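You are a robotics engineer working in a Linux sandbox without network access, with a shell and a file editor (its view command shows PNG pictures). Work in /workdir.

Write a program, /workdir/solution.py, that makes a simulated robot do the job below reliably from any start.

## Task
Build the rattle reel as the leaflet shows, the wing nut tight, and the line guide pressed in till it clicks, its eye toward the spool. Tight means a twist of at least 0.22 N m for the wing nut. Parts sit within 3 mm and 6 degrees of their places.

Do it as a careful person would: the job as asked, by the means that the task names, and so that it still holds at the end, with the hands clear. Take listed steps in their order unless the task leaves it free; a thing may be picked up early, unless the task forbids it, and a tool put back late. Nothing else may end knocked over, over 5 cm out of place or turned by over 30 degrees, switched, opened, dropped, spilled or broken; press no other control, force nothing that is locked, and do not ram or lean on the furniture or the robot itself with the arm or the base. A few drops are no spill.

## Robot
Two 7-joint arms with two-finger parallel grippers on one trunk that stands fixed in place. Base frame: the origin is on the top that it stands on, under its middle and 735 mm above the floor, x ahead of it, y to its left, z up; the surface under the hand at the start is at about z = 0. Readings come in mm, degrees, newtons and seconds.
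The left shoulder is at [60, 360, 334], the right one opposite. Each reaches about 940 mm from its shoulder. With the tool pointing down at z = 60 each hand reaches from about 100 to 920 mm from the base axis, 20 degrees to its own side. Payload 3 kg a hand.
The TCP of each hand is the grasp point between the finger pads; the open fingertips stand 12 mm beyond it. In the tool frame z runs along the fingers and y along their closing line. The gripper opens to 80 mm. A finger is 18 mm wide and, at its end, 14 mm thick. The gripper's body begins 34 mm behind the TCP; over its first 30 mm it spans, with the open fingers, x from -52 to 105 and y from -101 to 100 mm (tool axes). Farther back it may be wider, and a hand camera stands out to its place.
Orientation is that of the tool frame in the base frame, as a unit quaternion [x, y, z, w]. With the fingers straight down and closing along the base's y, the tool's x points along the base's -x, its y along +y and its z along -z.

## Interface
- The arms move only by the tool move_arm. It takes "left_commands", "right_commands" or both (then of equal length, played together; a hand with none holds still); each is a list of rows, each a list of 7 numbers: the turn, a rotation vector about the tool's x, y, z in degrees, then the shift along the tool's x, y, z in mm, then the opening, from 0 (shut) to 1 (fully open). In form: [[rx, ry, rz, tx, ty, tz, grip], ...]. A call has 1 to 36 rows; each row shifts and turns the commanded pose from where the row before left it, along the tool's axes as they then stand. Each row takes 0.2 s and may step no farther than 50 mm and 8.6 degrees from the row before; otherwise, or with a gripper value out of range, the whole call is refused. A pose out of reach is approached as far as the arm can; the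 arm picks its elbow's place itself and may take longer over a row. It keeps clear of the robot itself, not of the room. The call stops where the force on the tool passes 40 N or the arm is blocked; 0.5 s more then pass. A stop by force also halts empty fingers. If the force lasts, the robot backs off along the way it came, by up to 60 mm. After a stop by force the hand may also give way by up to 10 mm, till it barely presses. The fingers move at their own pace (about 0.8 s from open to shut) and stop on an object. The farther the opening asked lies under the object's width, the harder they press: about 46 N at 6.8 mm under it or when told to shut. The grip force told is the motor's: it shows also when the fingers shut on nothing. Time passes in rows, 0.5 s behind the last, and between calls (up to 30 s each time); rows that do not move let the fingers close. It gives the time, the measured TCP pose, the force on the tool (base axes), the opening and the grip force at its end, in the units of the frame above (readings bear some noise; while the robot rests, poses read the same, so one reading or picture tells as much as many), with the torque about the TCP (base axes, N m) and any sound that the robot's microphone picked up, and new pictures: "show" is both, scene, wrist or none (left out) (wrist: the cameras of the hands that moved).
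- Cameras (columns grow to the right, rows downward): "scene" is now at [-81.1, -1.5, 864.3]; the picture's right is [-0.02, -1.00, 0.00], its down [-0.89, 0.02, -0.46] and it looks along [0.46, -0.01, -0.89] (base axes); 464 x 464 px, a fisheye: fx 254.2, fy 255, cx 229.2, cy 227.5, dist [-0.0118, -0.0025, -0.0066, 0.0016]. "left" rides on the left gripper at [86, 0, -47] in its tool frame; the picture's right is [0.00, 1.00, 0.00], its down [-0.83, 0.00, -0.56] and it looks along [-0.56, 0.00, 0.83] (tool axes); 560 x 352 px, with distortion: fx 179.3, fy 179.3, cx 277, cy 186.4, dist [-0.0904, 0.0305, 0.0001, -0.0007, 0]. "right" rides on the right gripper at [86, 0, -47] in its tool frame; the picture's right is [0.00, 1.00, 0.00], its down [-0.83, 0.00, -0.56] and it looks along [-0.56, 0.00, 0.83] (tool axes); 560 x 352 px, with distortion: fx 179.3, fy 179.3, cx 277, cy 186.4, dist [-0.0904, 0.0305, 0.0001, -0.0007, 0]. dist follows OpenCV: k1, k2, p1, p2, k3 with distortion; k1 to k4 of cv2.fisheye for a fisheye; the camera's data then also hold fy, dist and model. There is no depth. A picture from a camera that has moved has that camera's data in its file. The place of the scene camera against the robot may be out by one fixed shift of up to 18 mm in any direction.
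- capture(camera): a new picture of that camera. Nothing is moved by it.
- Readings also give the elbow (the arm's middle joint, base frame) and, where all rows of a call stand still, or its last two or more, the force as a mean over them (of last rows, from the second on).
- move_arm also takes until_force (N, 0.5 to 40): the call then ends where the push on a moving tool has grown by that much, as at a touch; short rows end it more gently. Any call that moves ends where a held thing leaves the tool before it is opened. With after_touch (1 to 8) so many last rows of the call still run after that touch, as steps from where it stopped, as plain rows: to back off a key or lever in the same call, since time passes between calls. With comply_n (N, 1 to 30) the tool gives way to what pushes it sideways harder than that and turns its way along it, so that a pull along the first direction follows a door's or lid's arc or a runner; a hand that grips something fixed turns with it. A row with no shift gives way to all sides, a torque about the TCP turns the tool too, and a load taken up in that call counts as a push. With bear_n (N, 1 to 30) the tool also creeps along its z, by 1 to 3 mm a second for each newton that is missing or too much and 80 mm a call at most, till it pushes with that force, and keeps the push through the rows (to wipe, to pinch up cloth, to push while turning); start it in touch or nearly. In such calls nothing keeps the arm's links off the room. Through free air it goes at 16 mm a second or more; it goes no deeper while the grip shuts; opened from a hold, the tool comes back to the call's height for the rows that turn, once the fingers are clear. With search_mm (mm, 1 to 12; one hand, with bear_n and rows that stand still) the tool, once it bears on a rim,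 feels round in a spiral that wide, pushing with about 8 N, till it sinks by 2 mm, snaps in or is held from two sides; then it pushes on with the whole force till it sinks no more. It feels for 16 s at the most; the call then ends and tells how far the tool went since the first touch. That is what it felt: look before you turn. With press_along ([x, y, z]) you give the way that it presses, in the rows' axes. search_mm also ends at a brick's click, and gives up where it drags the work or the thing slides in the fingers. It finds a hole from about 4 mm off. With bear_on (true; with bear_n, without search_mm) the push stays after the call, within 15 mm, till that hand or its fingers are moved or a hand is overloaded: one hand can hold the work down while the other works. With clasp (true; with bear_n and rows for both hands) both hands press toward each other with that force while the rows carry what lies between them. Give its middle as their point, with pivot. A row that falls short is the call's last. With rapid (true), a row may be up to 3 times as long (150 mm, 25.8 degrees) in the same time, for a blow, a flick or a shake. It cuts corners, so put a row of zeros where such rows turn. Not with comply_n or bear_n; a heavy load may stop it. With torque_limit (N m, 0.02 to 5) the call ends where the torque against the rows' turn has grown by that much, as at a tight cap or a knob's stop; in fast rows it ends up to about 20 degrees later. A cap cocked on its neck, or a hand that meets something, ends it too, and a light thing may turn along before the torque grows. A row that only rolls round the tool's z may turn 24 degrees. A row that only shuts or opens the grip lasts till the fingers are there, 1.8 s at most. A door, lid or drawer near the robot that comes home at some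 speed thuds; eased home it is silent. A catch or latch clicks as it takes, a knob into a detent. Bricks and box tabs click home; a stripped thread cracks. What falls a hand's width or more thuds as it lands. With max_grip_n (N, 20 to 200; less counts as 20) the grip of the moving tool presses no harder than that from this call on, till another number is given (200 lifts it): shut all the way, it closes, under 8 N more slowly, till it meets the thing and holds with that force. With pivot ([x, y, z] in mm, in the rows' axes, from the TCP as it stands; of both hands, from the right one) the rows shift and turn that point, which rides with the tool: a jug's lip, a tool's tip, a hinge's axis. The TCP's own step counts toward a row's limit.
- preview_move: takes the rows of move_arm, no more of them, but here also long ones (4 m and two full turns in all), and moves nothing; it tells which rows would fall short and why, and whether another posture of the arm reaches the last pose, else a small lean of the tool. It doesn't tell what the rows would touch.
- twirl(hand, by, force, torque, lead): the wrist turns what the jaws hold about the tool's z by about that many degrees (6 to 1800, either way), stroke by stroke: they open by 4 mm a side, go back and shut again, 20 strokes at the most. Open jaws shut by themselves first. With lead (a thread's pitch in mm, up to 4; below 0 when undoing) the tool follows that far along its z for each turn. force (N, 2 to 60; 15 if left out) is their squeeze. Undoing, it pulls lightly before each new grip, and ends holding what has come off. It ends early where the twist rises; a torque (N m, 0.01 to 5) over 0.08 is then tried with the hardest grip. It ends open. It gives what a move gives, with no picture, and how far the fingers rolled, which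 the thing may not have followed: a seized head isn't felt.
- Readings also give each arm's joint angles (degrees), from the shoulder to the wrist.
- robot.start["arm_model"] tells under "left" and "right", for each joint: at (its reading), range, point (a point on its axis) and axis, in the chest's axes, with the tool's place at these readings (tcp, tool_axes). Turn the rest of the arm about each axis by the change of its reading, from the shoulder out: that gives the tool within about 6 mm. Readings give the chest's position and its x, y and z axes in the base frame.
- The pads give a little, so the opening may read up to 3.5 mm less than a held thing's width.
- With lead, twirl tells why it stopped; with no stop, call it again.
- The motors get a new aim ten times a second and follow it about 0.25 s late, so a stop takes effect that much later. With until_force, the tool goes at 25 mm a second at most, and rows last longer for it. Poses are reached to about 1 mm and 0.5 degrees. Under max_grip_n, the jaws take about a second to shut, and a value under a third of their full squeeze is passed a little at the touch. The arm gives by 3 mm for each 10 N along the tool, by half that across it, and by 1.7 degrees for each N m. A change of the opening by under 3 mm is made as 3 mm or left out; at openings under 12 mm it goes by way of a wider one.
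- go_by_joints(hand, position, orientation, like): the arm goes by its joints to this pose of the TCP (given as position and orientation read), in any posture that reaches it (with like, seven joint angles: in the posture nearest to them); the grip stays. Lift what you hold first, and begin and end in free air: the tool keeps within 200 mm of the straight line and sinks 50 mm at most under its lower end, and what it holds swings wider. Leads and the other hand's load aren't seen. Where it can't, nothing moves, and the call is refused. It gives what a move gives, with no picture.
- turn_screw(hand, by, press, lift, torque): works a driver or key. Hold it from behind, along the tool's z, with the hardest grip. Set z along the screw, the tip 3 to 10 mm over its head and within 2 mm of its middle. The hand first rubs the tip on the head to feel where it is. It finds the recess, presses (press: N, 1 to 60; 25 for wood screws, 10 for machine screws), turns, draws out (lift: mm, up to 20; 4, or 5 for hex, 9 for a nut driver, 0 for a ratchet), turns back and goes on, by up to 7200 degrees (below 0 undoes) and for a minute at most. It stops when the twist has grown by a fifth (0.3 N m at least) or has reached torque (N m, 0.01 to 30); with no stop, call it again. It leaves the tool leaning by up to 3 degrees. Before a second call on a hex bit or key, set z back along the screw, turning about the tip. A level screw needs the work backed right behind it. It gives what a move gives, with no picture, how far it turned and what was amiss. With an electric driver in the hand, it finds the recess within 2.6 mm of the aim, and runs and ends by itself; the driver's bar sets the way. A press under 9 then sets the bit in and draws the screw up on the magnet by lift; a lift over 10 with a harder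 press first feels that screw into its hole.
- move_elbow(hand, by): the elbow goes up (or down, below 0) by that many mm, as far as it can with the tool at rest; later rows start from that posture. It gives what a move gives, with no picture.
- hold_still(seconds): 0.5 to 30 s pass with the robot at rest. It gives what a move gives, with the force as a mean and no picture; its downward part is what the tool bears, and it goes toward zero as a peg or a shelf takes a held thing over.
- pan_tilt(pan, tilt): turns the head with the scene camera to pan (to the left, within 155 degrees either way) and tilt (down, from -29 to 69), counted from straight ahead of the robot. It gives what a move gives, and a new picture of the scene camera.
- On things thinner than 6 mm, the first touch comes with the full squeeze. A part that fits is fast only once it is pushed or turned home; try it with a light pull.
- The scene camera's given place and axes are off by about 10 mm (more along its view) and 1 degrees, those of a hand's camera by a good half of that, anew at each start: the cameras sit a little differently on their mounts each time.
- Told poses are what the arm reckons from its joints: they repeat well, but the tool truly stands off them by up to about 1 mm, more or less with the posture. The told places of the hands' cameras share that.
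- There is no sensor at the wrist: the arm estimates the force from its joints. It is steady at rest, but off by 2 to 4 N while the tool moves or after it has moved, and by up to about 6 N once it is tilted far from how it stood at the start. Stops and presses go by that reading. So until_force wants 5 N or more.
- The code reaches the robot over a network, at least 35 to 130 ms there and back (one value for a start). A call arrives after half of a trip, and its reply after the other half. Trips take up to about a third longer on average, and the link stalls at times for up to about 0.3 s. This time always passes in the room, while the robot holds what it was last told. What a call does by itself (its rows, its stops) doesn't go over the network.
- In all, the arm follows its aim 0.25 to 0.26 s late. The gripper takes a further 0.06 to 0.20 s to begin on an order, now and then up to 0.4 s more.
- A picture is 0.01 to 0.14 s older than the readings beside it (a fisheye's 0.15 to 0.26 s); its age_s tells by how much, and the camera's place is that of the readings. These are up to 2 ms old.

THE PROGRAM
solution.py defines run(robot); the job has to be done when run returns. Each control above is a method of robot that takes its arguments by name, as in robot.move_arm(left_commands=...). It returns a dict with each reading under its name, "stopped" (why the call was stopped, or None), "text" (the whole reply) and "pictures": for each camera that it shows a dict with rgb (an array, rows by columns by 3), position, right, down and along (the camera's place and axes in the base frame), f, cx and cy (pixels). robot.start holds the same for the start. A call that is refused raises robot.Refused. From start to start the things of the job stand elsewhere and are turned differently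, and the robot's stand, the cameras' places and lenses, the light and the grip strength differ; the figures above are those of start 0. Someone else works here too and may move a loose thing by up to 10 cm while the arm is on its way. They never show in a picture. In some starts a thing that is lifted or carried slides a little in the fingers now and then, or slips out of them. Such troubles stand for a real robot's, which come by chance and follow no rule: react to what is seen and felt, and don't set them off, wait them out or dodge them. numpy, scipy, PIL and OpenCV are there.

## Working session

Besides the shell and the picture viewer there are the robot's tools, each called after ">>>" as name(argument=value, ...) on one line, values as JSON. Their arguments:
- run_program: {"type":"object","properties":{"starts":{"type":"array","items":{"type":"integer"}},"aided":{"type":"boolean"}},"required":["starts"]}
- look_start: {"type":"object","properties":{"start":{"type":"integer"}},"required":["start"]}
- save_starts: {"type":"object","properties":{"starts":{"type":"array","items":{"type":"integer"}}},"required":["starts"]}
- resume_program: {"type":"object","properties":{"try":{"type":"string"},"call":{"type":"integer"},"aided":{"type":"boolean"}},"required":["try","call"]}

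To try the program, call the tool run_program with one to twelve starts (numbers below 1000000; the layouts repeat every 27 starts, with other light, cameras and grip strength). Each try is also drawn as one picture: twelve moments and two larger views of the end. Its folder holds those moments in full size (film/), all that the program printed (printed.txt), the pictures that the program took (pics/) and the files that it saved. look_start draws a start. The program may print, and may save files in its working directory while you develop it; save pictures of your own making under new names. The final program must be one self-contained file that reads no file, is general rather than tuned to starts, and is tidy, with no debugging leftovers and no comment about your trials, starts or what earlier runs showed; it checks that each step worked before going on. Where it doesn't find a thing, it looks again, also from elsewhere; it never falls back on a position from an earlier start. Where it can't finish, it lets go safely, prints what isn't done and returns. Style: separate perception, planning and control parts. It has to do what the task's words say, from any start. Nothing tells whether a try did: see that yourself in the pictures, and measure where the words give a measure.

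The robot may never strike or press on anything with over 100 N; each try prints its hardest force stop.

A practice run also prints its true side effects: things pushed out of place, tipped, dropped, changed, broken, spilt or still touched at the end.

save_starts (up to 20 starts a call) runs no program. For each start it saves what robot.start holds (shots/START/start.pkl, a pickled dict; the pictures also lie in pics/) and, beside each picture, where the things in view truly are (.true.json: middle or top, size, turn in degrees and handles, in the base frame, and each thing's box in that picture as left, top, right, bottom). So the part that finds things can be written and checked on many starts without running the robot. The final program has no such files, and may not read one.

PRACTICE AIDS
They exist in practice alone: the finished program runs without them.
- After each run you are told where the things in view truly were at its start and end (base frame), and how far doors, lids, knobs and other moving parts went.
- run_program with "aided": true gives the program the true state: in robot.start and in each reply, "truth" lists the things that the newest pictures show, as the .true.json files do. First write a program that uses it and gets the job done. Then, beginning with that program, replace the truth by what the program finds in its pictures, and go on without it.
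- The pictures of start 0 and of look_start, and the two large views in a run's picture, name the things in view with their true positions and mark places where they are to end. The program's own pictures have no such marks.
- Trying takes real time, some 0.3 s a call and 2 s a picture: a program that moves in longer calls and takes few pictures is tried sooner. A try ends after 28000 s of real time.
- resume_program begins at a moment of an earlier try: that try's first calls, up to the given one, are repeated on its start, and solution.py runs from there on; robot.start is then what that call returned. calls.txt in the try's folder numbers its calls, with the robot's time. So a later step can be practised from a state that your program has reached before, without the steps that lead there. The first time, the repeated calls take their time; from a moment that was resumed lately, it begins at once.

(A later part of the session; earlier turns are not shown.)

```bash
cd /workdir; cat src/g_job.py
```

```text
# ======================================================================================
# The job
# ======================================================================================

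class Step(NamedTuple):
    """One step of the leaflet. Heights are those of the part over its seat."""

    name: str
    carrier: str
    seats: list             # on the carrier
    rims: tuple             # the heights at which the part has to find its way in
    gap: float = 0.0        # the height at which it is let go
    fall: float = 0.0       # the greatest such height, where the hand has no room lower down
    fall_cost: float = 1.0

    @property
    def headroom(self):
        return self.rims[0] + 10


STEPS = [
    Step("spacer", "bracket", [(*AXLE_AT, 19)], (97,), fall=75, fall_cost=0.01),
    Step("bushing", "bracket", [(*AXLE_AT, 31)], (85,)),
    Step("red half", "bracket", [(*AXLE_AT, 31)], (85, 69), fall=16, fall_cost=0.03),
    Step("bell", "red half", [(*at, DISC_TOP) for at in BELL_PINS], (29, 11), gap=3, fall=8, fall_cost=0.1),
    Step("rung", "red half", [(*at, 4) for at in RUNG_HOLES], (8,), gap=3),
    Step("cream half", "red half", [(0, 0, 44)], (41, 25, 12)),
    Step("washer", "bracket", [(*AXLE_AT, 100)], (16,), fall=6, fall_cost=0.05),
    Step("wing nut", "bracket", [(*AXLE_AT, NUT_SEAT + THREAD)], (5.5,), gap=1.5),
    Step("guide", "bracket", [(*GUIDE_HOLE_AT, 10)], (9,), gap=3),
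]
SCATTERED = {"red half": 1, "cream half": 1, "bell": 3, "spacer": 1, "wing nut": 1}
SPARE_TRIES, FRUITLESS_SEARCHES, MOST_BALKS = 14, 3, 3
PRESSES = (22, 30, 36, 40)
# For each try at a seat: by how much a held part has to match better elsewhere to count as slid.
MARGINS = (0.25, 1.0, 0.1)

# Places of the hands over the board for a look at everything: x, y, z, heading, lean.
LOOKOUTS = {
    "right": [(200, -70, 190, -20, -25), (230, -10, 170, 90, -10), (200, -50, 190, 190, -20)],
    "left": [(-90, -20, 190, 180, -25), (-40, -50, 170, -90, -10), (20, -10, 190, 0, -25), (-60, -20, 190, 80, -15)],
}
SEARCH_SPOTS = [(x, y, 0) for y in (-60, -230, 90) for x in (0, -170, 170, -340, 340)]


class Scout:
    """Moves the cameras about to find things."""

    def __init__(self, rig):
        self.rig, self.scene, self.arms = rig, rig.scene, rig.arms
        self.last_seen, self.failures = {}, Counter()

    def look_out(self, hand):
        arm, views = self.arms[hand], []
        for x, y, z, heading, lean in LOOKOUTS[hand]:
            if self.rig.travel(arm, self.scene.board.pose @ Pose([x, y, z], tool_down(heading, lean)), floor=150):
                views.append(arm.look())
        return views

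    def survey(self):
        """Fixes the places of the board and of the cameras, and finds the parts."""
        scene = self.scene
        for arm in self.arms.values():
            arm.move([arm.aim.shifted(max(350 - arm.aim.p[2], 0) * EZ)])
        views = {hand: self.look_out(hand) or self.look_out(hand) for hand in LOOKOUTS}
        for hand in HANDS:
            board, bracket = scene.board.at(scene.board.pose), scene.bracket.at(scene.bracket.pose)
            if not views[hand] or calibrate(views[hand], board, bracket) < FOUND:
                raise Stuck(f"the {hand} hand's camera doesn't show the board")
            if hand == HANDS[0]:
                scene.board.pose, scene.bracket.pose = (b.pose.shifted(-board.pose.p[2] * EZ) for b in (board, bracket))
            self.arms[hand].correct(scene.bracket.pose.p - bracket.pose.p)
            for view in views[hand]:
                view.drift = view.drift + self.arms[hand].offset
            learn_board_colour(views[hand], scene)
        views = views["left"] + views["right"]
        scene.leaflet.pose = scene.board.pose @ LEAFLET_BEHIND_BOARD
        locate_leaflet(views, scene)
        scene.loose = [Body(SHAPES[name], scene.board.pose @ Pose(at), name) for name in HOLDERS for at in HOLDERS[name]]
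        for name, count in SCATTERED.items():
            self.turns_up(views, name, count)

    def looks_at(self, place, count, wanted=lambda pose: True, **kinds):
        """Views of the place from different sides, as they are taken."""
        headings = []
        for arm, pose in viewpoints(place, list(self.arms.values()), Relief(self.scene.solids()), **kinds):
            heading = twist_of(pose.R)
            if len(headings) < count and all(abs(wrap(heading - other)) > 70 for other in headings) and wanted(pose):
                if self.rig.travel(arm, pose):
                    headings.append(heading)
                    yield self.rig.look(arm, place)

    def looks_round(self, part):
        """Views from up to three sides where nothing stands before the part."""
        def unhidden(pose):
            points = part.pose(part.shape.corners)
            hidden = sum(body.hides(pose(CAMERA_IN_TOOL.p), points) for body in self.scene.solids(part))
            return np.mean(hidden == 0) > 0.45

        return self.looks_at(part.middle, 3, unhidden)

    def look_closely(self, part):
        """Takes what a near look finds round this candidate into the scene.

        It must not look more like another part, and a faint rod has to show the same pose as before.
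        """
        scene, views = self.scene, list(self.looks_round(part))
        for agreement, seen in scene.candidates(views, part.name, 1, near=part.middle, reach=32, least=0.35):
            same = np.linalg.norm(seen.middle - part.middle) < 2.5 and abs(seen.pose.axis @ part.pose.axis) > 0.995
            if (part.name not in RODS or agreement > SURE or same) and not scene.mistaken(views, seen, agreement):
                scene.loose.append(seen)
                return True
        scene.empty_spots.append((part.name, part.middle))
        return False

    def turns_up(self, views, name, count=1, **where):
        """Searches the views for so many parts, and looks closely at what isn't plain; tells whether all are found."""
        for agreement, part in self.scene.candidates(views, name, count + 1, **where):
            if agreement > PLAIN and name not in RODS and not self.scene.mistaken(views, part, agreement):
                self.scene.loose.append(part)
            elif not self.look_closely(part):
                continue
            count -= 1
            if count == 0:
                return True
        return False

    def find_near(self, name, spot):
        views = list(self.looks_at(np.array([*spot[:2], 60.0]), 3))
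        return self.turns_up(views, name, near=spot, reach=180, least=0.35)

    def find(self, name):
        """Looks for a part round where it was last seen, then from the lookouts, then spot by spot."""
        if self.failures[name] >= FRUITLESS_SEARCHES:
            raise Stuck(f"the {name} is nowhere to be seen")
        if not (name in self.last_seen and self.find_near(name, self.last_seen[name])
                or self.turns_up([view for hand in LOOKOUTS for view in self.look_out(hand)], name)
                or any(self.find_near(name, spot) for spot in self.scene.board.pose(SEARCH_SPOTS))):
            self.failures[name] += 1
            self.scene.empty_spots.clear()

    def find_missing(self):
        """Looks for each part that is neither fitted nor known to lie somewhere."""
        for step in STEPS:
            for _ in range(len(step.seats) - sum(body.name == step.name for body in self.scene.loose + self.scene.built)):
                self.find(step.name)

    def verify(self, arm, part, felt):
        """Checks, from other sides if need be, that the part sits in its place; felt says that it was felt to."""
        scene, views = self.scene, []
        for view in itertools.chain([self.rig.look(arm, part.middle)], self.looks_round(part)):
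            views.append(view)
            if scene.shows(view, part):
                return
        hanging = scene.hanging(views, part)
        if hanging:
            scene.loose.append(hanging)
        if hanging or scene.search(views, part.name, near=part.middle, reach=200, least=SURE) or not felt:
            scene.built.remove(part)
            self.last_seen[part.name] = part.middle
            raise Mishap(f"the {part.name} didn't stay in its place")
        print(f"The {part.name} was felt to go in, but can't be seen there.")

    def inspect_rungs(self):
        """Looks down on the spool; a rung that doesn't stand upright in its hole counts as loose again."""
        scene = self.scene
        views = list(self.looks_at(scene.axle + 70 * EZ, 3, heights=(68,), leans=(-35,), ahead=38))
        scene.refit_spool(views)
        for rung in [body for body in scene.built if body.name == "rung"]:
            share, seen = scene.stance_of(views, rung)
            if views and (share < 0.5 or seen.pose.tilt > 4):
                scene.built.remove(rung)
                scene.loose += [seen] * (share >= 0.5)
                self.last_seen["rung"] = rung.middle
                raise Mishap("a rung doesn't stand upright")


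class Builder:
    """Takes the leaflet's steps one by one."""

    def __init__(self, robot, board_pose):
        self.scene = Scene(board_pose)
        self.rig = Rig(robot, self.scene)
        self.scout = Scout(self.rig)
        self.arms = list(self.rig.arms.values())
        self.tight, self.clicked, self.balks = False, False, Counter()

    def free_seats(self, step):
        seats = [self.scene.fitted(step.carrier).pose @ Pose(at) for at in step.seats]
        taken = [body.pose.p for body in self.scene.built if body.name == step.name]
        return [seat for seat in seats if all(np.linalg.norm(seat.p - p) > 12 for p in taken)]

    def goal_of(self, step):
        seats = self.free_seats(step)
        if step.name == "bell":
            seats.sort(key=lambda seat: np.linalg.norm(seat.p - self.rig.arms["right"].chain.shoulder))
        yaws = range(0, 360, 15 if step.name == "wing nut" else PERIODS.get(step.name, 15))
        costs = [0.0, 4.0] if step.name == "guide" else [0.0] * len(yaws)
        return Goal([seats[0] @ Pose(R=turn(EZ, yaw)) for yaw in yaws], costs, step.fall, step.fall_cost)

    def hanging_parts(self, step):
        """The step's loose parts that are up on the spool or the axle, where they are in the way."""
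        level = self.free_seats(step)[0].p[2] - 10
        return [part for part in self.scene.loose if part.name == step.name and part.lowest > level]

    def choose(self, step, goal):
        """Choices for one of the step's parts; a part that no hand can get at is pushed out of its place."""
        parts = sorted((part for part in self.scene.loose if part.name == step.name), key=lambda part: self.balks[part])
        parts = self.hanging_parts(step) or parts[:3]
        for roundabout in (False, True):
            plans = [plan(part, goal, self.scene, self.arms, roundabout, balked=self.balks[part] == 1)
                     for part in parts if self.balks[part] < MOST_BALKS]
            choices = min(filter(None, plans), key=lambda way: way.best().cost + 5 * self.balks[way.part], default=None)
            if choices and (roundabout or choices.best().cost < EASY_ENOUGH):
                return choices
        if parts:
            self.shove(parts[0])
        raise Mishap(f"no {step.name} lies where a hand can take it")

    def shove(self, part):
        """Pushes a part out of a place where it can't be taken, and leaves it to be looked for again."""
        self.scout.last_seen[part.name] = part.middle
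        for arm, opening, start, end in shoves(part, self.scene, self.arms)[:30]:
            arm.opening = opening
            if self.rig.travel(arm, start.shifted(max(part.highest + 32 - start.p[2], 60) * EZ), [start, end]):
                self.rig.look(arm, part.middle)
                arm.shove(start, end)
                self.scout.last_seen[part.name] = part.middle + end.p - start.p
                break
        self.scene.loose.remove(part)

    def fetch(self, choices, headroom):
        """Takes the part in a hand by the best transfer that the arm can follow; gives that, or None."""
        scene, rig, part = self.scene, self.rig, choices.part
        for _ in range(24):
            transfer = choices.best()
            if transfer is None:
                break
            arm, grip = rig.arms[transfer.hand], transfer.grip
            pick, place = part.pose @ grip.pose, transfer.seat @ grip.pose
            arm.opening = grip.width + ROOM_TO_TAKE
            if not rig.travel(arm, pick.shifted((max(part.highest + 32, 82) - pick.p[2]) * EZ), [pick]):
                choices.reject(transfer, placing=False)
            elif not rig.can_carry(arm, pick, place.shifted(headroom * EZ), place.shifted(transfer.fall * EZ)):
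                choices.reject(transfer, placing=True)
            else:
                self.scout.last_seen[part.name] = part.middle
                if not scene.confirm(rig.look(arm, part.middle), part):
                    raise Mishap(f"the {part.name} isn't where it was")
                if np.linalg.norm((part.pose @ grip.pose).p - pick.p) > 3.5:
                    raise Mishap(f"the {part.name} lies a little off")
                if not (rig.can_take(arm, part, grip) and arm.reach_for(part, grip)):
                    choices.reject(transfer, placing=False)
                    continue
                taken = arm.take(part, grip)
                scene.loose.remove(part)
                if not taken:
                    scene.empty_spots.append((part.name, part.middle))
                    raise Mishap(f"the fingers missed the {part.name}")
                return transfer
        for arm in self.arms:
            rig.park(arm)
        return None

    def check_hold(self, arm):
        if not arm.holds():
            name, arm.held = arm.held.name, None
            self.scout.last_seen[name] = arm.pose.p
            arm.set_opening(arm.grip.width + ROOM_TO_LEAVE)
            raise Slip(f"the {name} slipped out of the fingers")

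    def carry(self, arm, seat, headroom):
        self.check_hold(arm)
        place = seat @ arm.held.pose.inverse()
        arrived = self.rig.travel(arm, place.shifted(headroom * EZ))
        self.check_hold(arm)
        if not arrived:
            raise Mishap(f"the arm didn't get there with the {arm.held.name}")

    def put_aside(self, arm, transfer):
        part = arm.held
        self.carry(arm, transfer.seat, transfer.fall + 25)
        arm.lower(transfer.seat @ part.pose.inverse(), end=transfer.fall - 0.5)
        arm.let_go()
        arm.rise(62, 20.0)
        part = part.at(landed(part, transfer.seat))
        self.scout.last_seen[part.name] = part.middle
        self.scene.loose.append(part)
        self.scene.confirm(self.rig.look(arm, part.middle), part)

    def free_hand(self, arm):
        """Puts down what the hand still holds after a mishap."""
        part, = arm.load()
        goal = goal_aside(part, self.scene, self.arms, held=True)
        grip = arm.grip._replace(pose=arm.held.pose.inverse())
        choices = Choices(part, goal, self.scene, [arm], [grip], held=True) if goal.seats else None
        while arm.held:
            transfer = choices and choices.best()
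            if not transfer:
                raise Stuck(f"there is no place to put the {part.name} down")
            try:
                self.put_aside(arm, transfer)
            except Mishap:
                choices.reject(transfer, placing=True)

    def study_hold(self, arm, view, margin):
        """Finds how the part sits in the fingers; the hand rises for that if something hides the part."""
        held, = arm.load()
        hidden = len(visible_edges(view, held, self.scene.solids())[0]) < 0.85 * len(visible_edges(view, held)[0])
        if hidden:
            arm.rise(55, 20.0)
            view = arm.look()
            held, = arm.load()
        self.check_hold(arm)
        refit_held(view, held, arm.grip, self.scene.solids(), margin)
        arm.held.pose = arm.pose.inverse() @ held.pose
        if hidden:
            arm.move([arm.aim.shifted(-55 * EZ)], step=15.0)

    def align(self, arm, step, seat, margin):
        """Brings the held part over its seat and looks at it; gives the height at which it is to be let go."""
        scene, carrier = self.scene, self.scene.fitted(step.carrier)
        self.carry(arm, carrier.pose @ seat, step.headroom)
        view = self.rig.look(arm, carrier.pose(seat.p) + step.rims[0] * EZ)
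        if step.carrier == "red half":
            scene.refit_spool([view], arm.load())
        self.study_hold(arm, view, margin)
        place, width = carrier.pose @ seat @ arm.held.pose.inverse(), round(arm.width)
        cost, fall = room_cost(Relief(scene.solids()), place, finger_points(width + ROOM_TO_LEAVE, width),
                               max(step.fall, step.gap) + 2.5, step.fall_cost)
        if np.isinf(cost) or not arm.can_follow([place.shifted(fall * EZ)]):
            raise Mishap(f"the {step.name} has slid too far in the fingers")
        return max(fall, step.gap)

    def work_down(self, arm, step, seat):
        """Lets the cream half right itself where it has stopped, and turns it afresh while it hangs on the rungs.

        If it won't go down, it is taken off again, so that the rungs can be looked at.
        """
        for spin in (0, 0, 3, -3, 0):
            half, = arm.load()
            start = half.pose.p
            arm.let_go()
            self.scene.follow_down(self.rig.look(arm, half.middle), half, seat)
            if half.pose.p[2] < seat.p[2] + 4:
                return
            arm.move([arm.aim.shifted(half.pose.p - start)], step=4.0)
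            if not arm.pinch(half, arm.grip):
                self.scene.loose.append(half)
                break
            arm.rise(4)
            self.study_hold(arm, self.rig.look(arm, half.middle), MARGINS[0])
            place = seat @ Pose(R=turn(EZ, spin)) @ arm.held.pose.inverse()
            arm.move([Pose([*place.p[:2], arm.aim.p[2]], place.R)], swing=4.0)
            arm.lower(place, step.rims)
        else:
            if arm.height_over(seat) < 2.5:
                return
        arm.rise(step.headroom)
        raise Mishap("the cream half won't go onto the rungs")

    def bring_in(self, arm, step, seat):
        """Takes the held part into this seat on its carrier."""
        carrier, hold = self.scene.fitted(step.carrier), arm.held.pose
        for margin in MARGINS:
            arm.held.pose = hold
            end = self.align(arm, step, seat, margin)
            inside = arm.insert(carrier.pose @ seat, step.rims, end, snug="half" in step.name)
            self.check_hold(arm)
            if inside:
                break
            arm.rise(step.headroom - arm.height_over(carrier.pose @ seat))
        else:
            raise Mishap(f"the {step.name} won't go in")
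        if step.name == "guide":
            self.clicked = arm.press(carrier.pose @ seat @ arm.held.pose.inverse(), PRESSES)
        elif step.name == "cream half" and arm.height_over(carrier.pose @ seat) > 2.5:
            self.work_down(arm, step, carrier.pose @ seat)

    def fit_part(self, arm, step, transfer):
        """Fits the held part and checks that it sits there; one that slips out over its seat may have dropped into it."""
        carrier, place = self.scene.fitted(step.carrier), transfer.seat @ transfer.grip.pose
        seat, felt = carrier.pose.inverse() @ transfer.seat, True
        try:
            self.bring_in(arm, step, seat)
        except Slip:
            felt = False
            if np.linalg.norm((arm.pose.p - place.p)[:2]) > 25:
                raise
        arm.let_go()
        self.scene.built.append(Body(SHAPES[step.name], carrier.pose @ seat, step.name))
        arm.rise(max(place.p[2] + step.headroom, 150, arm.aim.p[2]) - arm.aim.p[2], 20.0)
        self.scout.verify(arm, self.scene.built[-1], felt)

    def place_part(self, step):
        """One move of the step's part: to its seat if it can go there, else aside."""
        if step.name == "cream half" and not self.hanging_parts(step):
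            self.scout.inspect_rungs()
        goal = self.goal_of(step)
        choices = self.choose(step, goal)
        transfer = self.fetch(choices, step.headroom if choices.goal is goal else 40)
        self.balks[choices.part] += transfer is None
        if transfer and choices.goal is goal:
            self.fit_part(self.rig.arms[transfer.hand], step, transfer)
        elif transfer:
            self.put_aside(self.rig.arms[transfer.hand], transfer)

    def tighten(self):
        """Screws the wing nut down from where it sits on its thread."""
        nut, home = self.scene.fitted("wing nut"), self.scene.axle[2] + NUT_SEAT
        for arm, grasp in screwing_poses(nut, self.arms):
            arm.opening = 40.0
            if self.rig.travel(arm, grasp.shifted(45 * EZ), [grasp]):
                self.rig.look(arm, nut.middle)
                tight, turned = arm.screw_down(grasp, nut.pose.p[2] - home)
                arm.rise(45)
                self.scene.refit_nut(self.rig.look(arm, nut.middle), max(nut.pose.p[2] - turned * PITCH / 360, home))
                self.scout.verify(arm, nut, tight)
                self.tight = tight and nut.pose.p[2] < home + 3.5
                break
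        if not self.tight:
            raise Mishap("the wing nut isn't tight on the washer")

    def push_guide(self):
        """Presses on the guide's eye with the shut fingers."""
        guide = self.scene.fitted("guide")
        top = np.array([*guide.pose.p[:2], guide.highest])
        for arm, pose in viewpoints(top, self.arms, Relief(self.scene.solids(guide)), (FINGERTIP + 8,), (0,)):
            arm.opening = 0.0
            if self.rig.travel(arm, pose.shifted(20 * EZ), [pose]):
                arm.clicked = False
                arm.move([pose], step=5.0)
                self.clicked = arm.press(pose.shifted(-8 * EZ), PRESSES)
                arm.rise(60, 20.0)
                return

    def move_away(self, part):
        """Puts a part where it is clearly easier to take."""
        trouble = trouble_to_take(part, self.scene, self.arms)
        limit = max(trouble - 2, AWKWARD)
        choices = detour(part, self.scene, self.arms, lambda: trouble_to_take(part, self.scene, self.arms) < limit)
        transfer = choices and self.fetch(choices, 40)
        if transfer:
            self.put_aside(self.rig.arms[transfer.hand], transfer)
        elif trouble > TOO_HARD and trouble_to_take(part, self.scene, self.arms, anyhow=True) > EASY_ENOUGH:
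            self.shove(part)

    def attempt(self, action, *arguments):
        """Runs the action once all parts are accounted for; after a mishap, it frees the hands."""
        self.scout.find_missing()
        try:
            action(*arguments)
        except Mishap as mishap:
            print(f"Trying again: {mishap}.")
            for arm in self.arms:
                if arm.held:
                    self.free_hand(arm)

    def make_room(self):
        """Moves the later parts that lie awkwardly to better places, while the spool isn't yet in the way."""
        for name in ("wing nut", "bell", "cream half"):
            for attempt in range(SCATTERED[name] + 3):
                self.scout.find_missing()
                awkward = [part for part in self.scene.loose
                           if part.name == name and trouble_to_take(part, self.scene, self.arms) > AWKWARD]
                if not awkward:
                    break
                self.attempt(self.move_away, awkward[attempt % len(awkward)])

    def steps_left(self):
        return [step for step in STEPS if sum(body.name == step.name for body in self.scene.built) < len(step.seats)]

    def build(self):
        self.scout.survey()
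        self.assemble()

    def assemble(self):
        tries = Counter()
        while steps := self.steps_left():
            step = steps[0]
            tries[step.name] += 1
            if tries[step.name] > SPARE_TRIES + 2 * len(step.seats):
                raise Stuck(f"the work doesn't get on to the {step.name}")
            if step.name == "red half" and tries[step.name] == 1:
                self.make_room()
            if step.name == "guide" and not self.tight:
                self.attempt(self.tighten)
            else:
                self.attempt(self.place_part, step)
        if not self.clicked:
            self.push_guide()

    def withdraw(self):
        """Sets down what is still in a hand, right below it, and takes the hands out of the way."""
        for arm in self.arms:
            if arm.held:
                arm.lower(arm.aim.shifted(-arm.load()[0].lowest * EZ))
                arm.let_go()
                arm.rise(40)
        for arm in sorted(self.arms, key=lambda arm: arm.parked):
            self.rig.park(arm)

    def undone(self):
        return ([f"the {step.name} isn't fitted" for step in self.steps_left()] +
                ["the wing nut isn't tight"] * (not self.tight) + ["the guide hasn't clicked"] * (not self.clicked))


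def locate_board(robot):
    """The board's pose from the head's camera, which looks about if need be."""
    picture = robot.start["pictures"]["scene"]
    for pan, tilt in ((-30, 60), (30, 60), (0, 45), (-70, 55), (70, 55), (0, 65)):
        if pose := find_board(View(picture, Mount())):
            return pose
        picture = robot.pan_tilt(pan=pan, tilt=tilt)["pictures"]["scene"]
    return None


def run(robot):
    board_pose = locate_board(robot)
    if board_pose is None:
        print("Not done: the parts board is nowhere to be seen, and nothing is built.")
        return
    builder = Builder(robot, board_pose)
    for work in (builder.build, builder.withdraw):
        try:
            work()
        except (Stuck, robot.Refused) as trouble:
            print(f"Stopping: {trouble}.")
    undone = builder.undone()
    print(f"Not done: {'; '.join(undone)}." if undone else "The reel is built.")
```

```bash
cd /workdir; cat src/e_plan.py | head -330
```

```text
# ======================================================================================
# Planning: room, reach and routes
# ======================================================================================

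class Relief:
    """The height of all that stands on the table, on a 1 mm grid, grown sideways by some margins."""

    MARGINS = (1, 3, 6, 12)
    CORNER, CELLS = np.array([-250.0, -950.0]), np.array([1350, 1600])

    def __init__(self, bodies):
        hulls = [body.pose(hull) for body in bodies for hull in body.shape.hulls]
        hulls.sort(key=lambda hull: hull[:, 2].max())
        levels = [np.zeros(self.CELLS[::-1], np.float32) for _ in self.MARGINS]
        for hull in hulls:
            outline = cv2.convexHull(np.rint((hull[:, :2] - self.CORNER) * 8).astype(np.int32))
            top = max(float(hull[:, 2].max()), 0.0)
            for margin, level in zip(self.MARGINS, levels):
                cv2.fillConvexPoly(level, outline, top, cv2.LINE_8, 3)
                if margin > 1:
                    cv2.polylines(level, [outline], True, top, 2 * margin - 1, cv2.LINE_8, 3)
        self.levels = np.array(levels).reshape(len(levels), -1)

    def rise(self, points, margins=slice(None)):
        """How far a cloud of points (or each of many) must rise to be clear, for each margin; below 0: room to spare."""
        col, row = (np.clip(points[..., k] - self.CORNER[k] + 0.5, 0, self.CELLS[k] - 1).astype(int) for k in (0, 1))
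        return (self.levels[margins].take(row * self.CELLS[0] + col, -1) - points[..., 2]).max(-1)


@functools.lru_cache(maxsize=None)
def palm_points():
    """Points on the hand behind the fingers, with some room to spare."""
    shape = Shape().solid_box((-22, -103, -62), (22, 103, -32)).solid_box((-32, -103, -104), (32, 103, -62))
    shape.solid_box((-56, -19, -90), (-22, 19, -43.5))
    shape.solid_box((-35, -12, -8), (35, 12, 8), Pose([55, 0, -80.5], turn(EY, -21)))
    shape.solid_box((-16, -17, -16), (16, 17, 17), Pose([92.4, 0, -67], turn(EY, -34)))
    wrist = Shape().solid_cylinder(52, -180, -104).solid_box((-34, -94, -160), (34, 94, -104))
    points = np.vstack([shape.skin(6.0), wrist.skin(10.0)])
    return points[np.minimum(shape.distance(points + 2 * EZ), wrist.distance(points + 2 * EZ)) > -1.5]


@functools.lru_cache(maxsize=64)
def finger_points(opening, shut):
    """Points on all that the fingers sweep from the opening to where they shut."""
    shape = Shape()
    for side in (-1, 1):
        inner, outer = side * shut / 2, side * opening / 2
        shape.solid_box((-9, inner, -6.5), (9, outer + side * 14.5, FINGERTIP))
        shape.solid_box((-10.5, inner + side * 8, -14), (10.5, outer + side * 21, -6.5))
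        shape.solid_box((-10.5, inner + side * 12, -34), (10.5, outer + side * 26.5, -14))
    return shape.skin(3.0)


class Chain:
    """An arm's joints: in what posture it holds a pose of the tool, and how hard that is."""

    BOWL = np.array([turn(toward(a), tip) @ -EZ for tip, step in ((0, 360), (30, 60), (60, 36), (90, 30))
                     for a in range(0, 360, step)])
    # Spots on the hand, and how far the robot keeps each from the axis of an arm's base; its mast is thinner.
    SPOTS = np.array([(0, 0, -169), (0, 73, -65), (0, -73, -65), (88, 0, -69), (-6, 0, -55), (0, 0, 0)])
    DISTANCES = np.array([151, 138, 138, 127, 157, 115]) - np.array([[0], [0], [70]])

    def __init__(self, start, hand):
        model = start["arm_model"][hand]
        chest = Pose(start["chest position"], np.array(start["chest axes"]).T)
        self.rest, self.limits = np.array(model["at"], float), np.array(model["range"], float).T
        self.points, self.axes = chest(model["point"]), np.array(model["axis"]) @ chest.R.T
        self.tool = chest @ Pose(model["tcp"], np.array(model["tool_axes"]).T)
        self.shoulder = self.points[0]
        self.pillars = self.shoulder * np.array([(1, 1, 0), (1, -1, 0), (0, 0, 0)])
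        self.roll_sense = -np.sign(self.axes[6] @ self.tool.axis)

    def forward(self, joints):
        """Points and axes of the joints, and places and axes of the tool, for rows of joint angles."""
        R, t = np.tile(np.eye(3), (len(joints), 1, 1)), np.zeros((len(joints), 3))
        points, axes = [], []
        for k in range(7):
            points.append(R @ self.points[k] + t)
            axes.append(R @ self.axes[k])
            spin = Rotation.from_rotvec(axes[k] * (joints[:, [k]] - self.rest[k]), degrees=True).as_matrix()
            R, t = spin @ R, points[k] + np.einsum("nij,nj->ni", spin, t - points[k])
        return np.stack(points, 1), np.stack(axes, 1), R @ self.tool.p + t, R @ self.tool.R

    def pose_at(self, joints):
        return Pose(*(tool[0] for tool in self.forward(np.array([joints], float))[2:]))

    def postures(self, poses):
        """Joint angles for the poses with the elbow up, and a strain that is infinite out of reach."""
        p, R = np.array([pose.p for pose in poses]), np.array([pose.R for pose in poses])
        joints = np.tile([0.0, 15.0, 0.0, 120.0, 0.0, 45.0, 0.0], (len(poses), 1))
        bearing = np.array([self.bearing(pose) - self.bearing(self.tool) for pose in poses])
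        twist = np.array([twist_of(pose.R) - twist_of(self.tool.R) for pose in poses])
        joints[:, 0] = self.rest[0] + self.axes[0, 2] * bearing
        joints[:, 6] = self.rest[6] + self.roll_sense * (twist - bearing)
        for _ in range(25):
            points, axes, at, facing = self.forward(joints)
            miss = np.c_[p - at, 300 * Rotation.from_matrix(R @ facing.transpose(0, 2, 1)).as_rotvec()]
            J = np.concatenate([np.cross(axes, at[:, None] - points), 300 * axes], 2) * [[1], [1], [0], *[[1]] * 4]
            pull = np.linalg.solve(J.transpose(0, 2, 1) @ J + 150 * np.eye(6), miss[:, :, None])
            joints += np.clip(np.degrees(J @ pull)[:, :, 0], -20, 20)
            joints[:, 3] = joints[:, 3].clip(30, 185)
        middle = self.limits.mean(0)
        joints[:, 6] = middle[6] + wrap(joints[:, 6] - middle[6])
        room = np.minimum(joints - self.limits[0], self.limits[1] - joints)
        room[:, 3] = np.minimum(room[:, 3] + 1, joints[:, 3] - 38)
        strain = 1.5 * (np.maximum(1 - room / [20, 20, 20, 14, 60, 20, 60], 0) ** 2).sum(1)
        leeway = self.leeways(poses).min(1)
        strain += (np.maximum(14 - leeway, 0) / 12) ** 2 + 0.3 * np.maximum(2 - leeway, 0)
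        return joints, np.where((np.linalg.norm(miss, axis=1) < 3) & (room.min(1) > 2) & (leeway > -4), strain, np.inf)

    def leeways(self, poses):
        """For each pose, how much nearer the hand may come to each of the robot's pillars."""
        spots = np.array([pose(self.SPOTS) for pose in poses]) * [1, 1, 0]
        return (np.linalg.norm(spots[:, None] - self.pillars[:, None], axis=3) - self.DISTANCES).min(2)

    def skirt(self, way):
        """The way, bent round the pillars between its ends."""
        for k, pillar in enumerate(self.pillars):
            lacks = np.maximum(25 - self.leeways(way)[:, k], 0)
            lacks[[0, -1]] = 0
            way = [pose.shifted(lack * toward(heading_of(pose.p - pillar))) for pose, lack in zip(way, lacks)]
        return way

    def bearing(self, pose):
        return heading_of(pose([0, 0, -210]) - self.shoulder)

    def link_points(self, joints, swivels=(0,)):
        """For each posture, points on the underside of the wrist and the forearm, swivelled about the tool's axis."""
        points, axes, _, _ = self.forward(joints)
        wrist, flange, up, across = points[:, 5], points[:, 6], self.roll_sense * axes[:, 4], axes[:, 5]
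        head = flange + axes[:, 6] * ((wrist - flange) * axes[:, 6]).sum(1, keepdims=True)
        balls = [(head, 60), (wrist + 220 * up, 60), (wrist + 290 * up, 60), (points[:, 3], 70)]
        for swivel in swivels:
            spin = Rotation.from_rotvec(swivel * axes[:, 6], degrees=True)
            balls += [(head + spin.apply(wrist - head + along * up - aside * across), 54)
                      for along, aside in ((0, -5), (0, 40), (0, 85), (70, 80), (140, 55))]
        return np.concatenate([centre[:, None] + r * self.BOWL for centre, r in balls], 1)

    def link_cost(self, joints, relief):
        """What it costs that the links are near to things; the arm picks its swivel itself."""
        upright_rise, any_rise = (relief.rise(self.link_points(joints, swivels), -1) for swivels in ((0,), (-50, -25, 25, 50)))
        return np.where(upright_rise > -5, np.inf, 7 * np.clip(any_rise / 15 + 0.7, 0, 1))


def twist_of(R):
    """The heading of a tool, once it is swung back to point straight down."""
    return heading_of(turn_between(R[:, 2], -EZ) @ -R[:, 0])


def raised(pose):
    """The pose, lifted to a height at which the hand is clear of the work."""
    return pose.shifted(max(170 - pose.p[2], 1) * EZ)


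def sweep(chain, start, goal, roll):
    """Poses from start to goal, turning the way round in which the last joint rolls by about roll."""
    wanted = chain.roll_sense * roll + chain.bearing(goal) - chain.bearing(start)
    first = twist_of(start.R)
    twist = wanted + wrap(twist_of(goal.R) - first - wanted)
    swings = [Rotation.from_matrix(turn_between(-EZ, pose.axis)).as_rotvec() for pose in (start, goal)]
    count = 1 + int(max(np.linalg.norm(goal.p - start.p) / 42, abs(twist) / 7.5,
                        np.degrees(np.linalg.norm(swings[1] - swings[0])) / 7.5))
    return [Pose(start.p + t * (goal.p - start.p),
                 Rotation.from_rotvec((1 - t) * swings[0] + t * swings[1]).as_matrix() @ tool_down(first + t * twist))
            for t in np.arange(1, count + 1) / count]


def routes(chain, joints, start, goal, cloud, relief, floor, hubs):
    """Ways from start to goal that go up, across and down, clear of everything; the shortest first.

    None of them folds the elbow to its end: the arm gets round that by postures which it can't leave.
    """
    first_fold = chain.postures([start])[0][0, 3]
    for hub in [None, *hubs]:
        stops = [goal]
        if hub is not None:
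            halfway = sweep(chain, start, goal, chain.postures([goal])[0][0, 6] - joints[6])
            stops.insert(0, Pose([*hub[:2], max(start.p[2], goal.p[2])], tool_down(twist_of(halfway[len(halfway) // 2].R))))
        way, roll = [start], joints[6]
        for stop, posture in zip(stops, chain.postures(stops)[0]):
            way += sweep(chain, way[-1], stop, posture[6] - roll)
            roll = posture[6]
        way = chain.skirt(way)
        links, points = chain.link_points(chain.postures(way)[0], (-50, 0, 50)), np.array([pose(cloud) for pose in way])
        rises = [relief.rise(points, -1) + 10, floor - points[:, :, 2].min(1), relief.rise(links, -1) + 15]
        heights = maximum_filter1d([pose.p[2] for pose in way] + np.max(rises, 0), 3)
        ends = np.linspace(max(start.p[2], heights[0]), max(goal.p[2], heights[-1]), len(way))
        level = np.maximum(ends, np.minimum(np.maximum.accumulate(heights), np.maximum.accumulate(heights[::-1])[::-1]))
        way = [Pose([*pose.p[:2], z], pose.R) for pose, z in zip(way, level)] + [goal]
        if level.max() < 460 and chain.postures(way)[0][:, 3].max() < max(chain.limits[1, 3], first_fold + 1):
            yield way


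def escapes(start, cloud, relief):
    """Clear ways from the start to high above the table that begin with a step to one side; the shortest first."""
    for reach, rise, heading in itertools.product((40, 120, 250), (120, 60, 30, 0), range(0, 360, 45)):
        lifted = start.shifted(rise * EZ)
        if relief.rise(lifted(cloud) + np.linspace(0, reach, 30)[:, None, None] * toward(heading), 2).max() < -3:
            aside = lifted.shifted(reach * toward(heading))
            yield [lifted, aside, aside.shifted(max(300 - aside.p[2], 0) * EZ)]


# ======================================================================================
# Planning: grips
# ======================================================================================

class Hold(NamedTuple):
    """Where a part is pinched to be fitted."""

    width: float            # between the pads
    height: float           # of the pinch on the part's axis
    depth: float            # of the pinch along the fingers, from the TCP
    first: float = 0.0      # a heading of the tool, in the part's frame, that it can be pinched from
    period: int = 15        # of these headings
    shallow: float = 2.0    # by how much the pinch may be nearer to the fingertips
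    lean: float = 0.0       # the best one; below 0 the camera looks down on the part and sees how it is turned


# The hubs of the halves have facets, and turn in the fingers unless they are pinched on two of them.
HOLDS = {
    "spacer": Hold(24, 7, 7),
    "bushing": Hold(12.5, 60, 4),
    "red half": Hold(22, 38.5, 6, 7.5),
    "bell": Hold(14, 10.5, 7),
    "rung": Hold(9.9, 45, 6),
    "cream half": Hold(26, 20, 6.5, 7.5),
    "washer": Hold(26, 1.5, 7.5, shallow=4.3),
    "wing nut": Hold(17.8, 5.8, 8, 0, 180),
    "guide": Hold(12.6, 33, 5, shallow=3.5, lean=-43),
}
# Other pinches, the best first: the spot, the width, and the axis of the part along which the fingers close.
PINCHES = {
    "spacer": [((0, 0, 6), 24, 0), ((0, 0, 6), 12, 2)],
    "bushing": [*(((0, 0, z), 12.5, 0) for z in (50, 19, 34.5, 62, 7)), ((0, 0, 34.5), 66, 2)],
    "bell": [((0, 0, 9), 15, 0), ((0, 0, 5), 16, 0), ((0, 0, 8.9), 17.8, 2)],
    "rung": [*(((0, 0, z), 9.9, 0) for z in (37, 15, 26, 45, 7)), ((0, 0, 26), 50, 2)],
    "wing nut": [((0, 0, 14.1), 40.7, 0), ((0, 0, 5.8), 17.8, 1), ((14, 0, 14.5), 3.8, 1), ((-14, 0, 14.5), 3.8, 1)],
    "guide": [*(((0, 0, z), 12.6, closing) for closing in (1, 0) for z in (31, 20)), ((0, 0, 30.5), 61, 2)],
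}
SKEWS = {"spacer": (18, -18), "bell": (22, -22, 45, -45), "wing nut": (18, -18)}
LEANS = (0, 10, -10, 20, -20, 31, -31, 43, -43, 54, -54, 66, -66)
ROUGH_LEANS = (*LEANS[:9], 15, -15, 25, -25)
ROOM_TO_TAKE, ROOM_TO_LEAVE = 14.0, 8.0
AWKWARD, EASY_ENOUGH, TOO_HARD = 4.0, 8.0, 28.0
SPOOL_ROOM = 122.0
ROUND_ABOUT = np.array([r * toward(a) for r in np.linspace(0, 1, 6) for a in range(0, 360, 20)])


class Grip(NamedTuple):
    """The tool and the middle of the pinch, in the frame of the part that is held."""

    pose: Pose
    pinch: np.ndarray
    width: float
    cost: float = 0.0


class Goal(NamedTuple):
    """The poses in which a part may be put down, each with a cost."""

    seats: list
    costs: list
    fall: float = 0.0       # how far above the seat it may be let go
    fall_cost: float = 0.1  # for each mm of that


class Transfer(NamedTuple):
    """One way to take a part to its goal."""

    hand: str
    grip: Grip
    seat: Pose
    fall: float
    cost: float


def way_off(part):
    """The direction in which a part is lifted from where it rests."""
    return part.pose.axis if part.pose.tilt < 25 else EZ


@functools.lru_cache(maxsize=None)
def fitting_grips(name):
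    """All grips by the part's hold in which only the pads touch it."""
    hold, grips = HOLDS[name], []
    hand = np.vstack([finger_points(hold.width + ROOM_TO_TAKE, hold.width + 3.6), palm_points()])
    for lean, side, shallow in itertools.product(LEANS, (0, 2.5, -2.5, 4.5, -4.5, 6, -6), (0, hold.shallow)):
        clear = {}
        for heading in np.arange(hold.first, 360, hold.period):
            R = tool_down(heading, lean)
            pose = Pose(hold.height * EZ - R @ [side, 0, hold.depth + shallow], R)
            alike = heading % PERIODS.get(name, hold.period)
            if alike not in clear:
                clear[alike] = SHAPES[name].distance(pose(hand)).min() > 1.45
            if clear[alike]:
                cost = abs(lean - hold.lean) / 25 + (side / 4) ** 2 + 0.3 * shallow
                grips.append(Grip(pose, hold.height * EZ, hold.width, cost))
    return grips


def pinches_of(part, scene):
    """Pinches of a part as it lies, each with its cost, the ground under the fingers and a skew.

    A thin wing holds poorly. A short part may be pinched askew, where the hand has no room to stand square to it.
    """
    ground, ledge = (scene.ground(part.middle + reach * ROUND_ABOUT).max() for reach in (0, 30))
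    pinches = [(*pinch, 0.7 * rank + 4 * (pinch[1] < 8), ground) for rank, pinch in enumerate(PINCHES.get(part.name, ()))]
    if part.name == "spacer" and part.pose.tilt > 45 and ledge > ground:
        tops = [part.middle + turn(part.pose.axis, a) @ (r * EZ) for r, a in ((6.5, 0), (8, 45), (8, -45))]
        pinches += [(part.pose.local(top), 12, 2, 0.7, ledge) for top in tops]
    skews = SKEWS.get(part.name, ()) if part.pose.tilt > 45 or part.name in PERIODS else ()
    return [(*pinch, skew) for pinch in pinches for skew in (0, *skews) if not skew or pinch[1] > 8]


def rough_grips(part, scene):
    """Grips of a part as it lies, as deep as the ground lets the fingers go: enough to shift it or stand it up."""
    grips = []
    for spot, width, closing, dearness, ground, skew in pinches_of(part, scene):
        across, pinch, slant = part.pose.R[:, closing], part.pose(spot), 0.1 * abs(skew)
        shut = np.ptp(part.pose(part.shape.corners) @ turn(EZ, skew) @ across) if skew else width
        hand = np.vstack([finger_points(width + slant + ROOM_TO_TAKE, round(min(shut, width + 12)) + 5), palm_points()])
        # A lying shaft touches the pads along a line, so that their corners are enough to hold it.
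        firm, deepest = (9.5, 10.3) if part.shape.middle[2] > 20 and closing < 2 else (6.5, 9.7)
        sides = (0,) if skew and width > 30 else (0, 3, -3, 4.5, -4.5, 6, -6)
        for way, lean, side in itertools.product((90, -90), ROUGH_LEANS, sides):
            R = tool_down(heading_of(across) + way + skew, lean)
            below = pinch[2] - ground - 1.0 - (9 * abs(R[2, 0]) + side * R[2, 0])
            depth = max(FINGERTIP + below / R[2, 2], 4.0)
```

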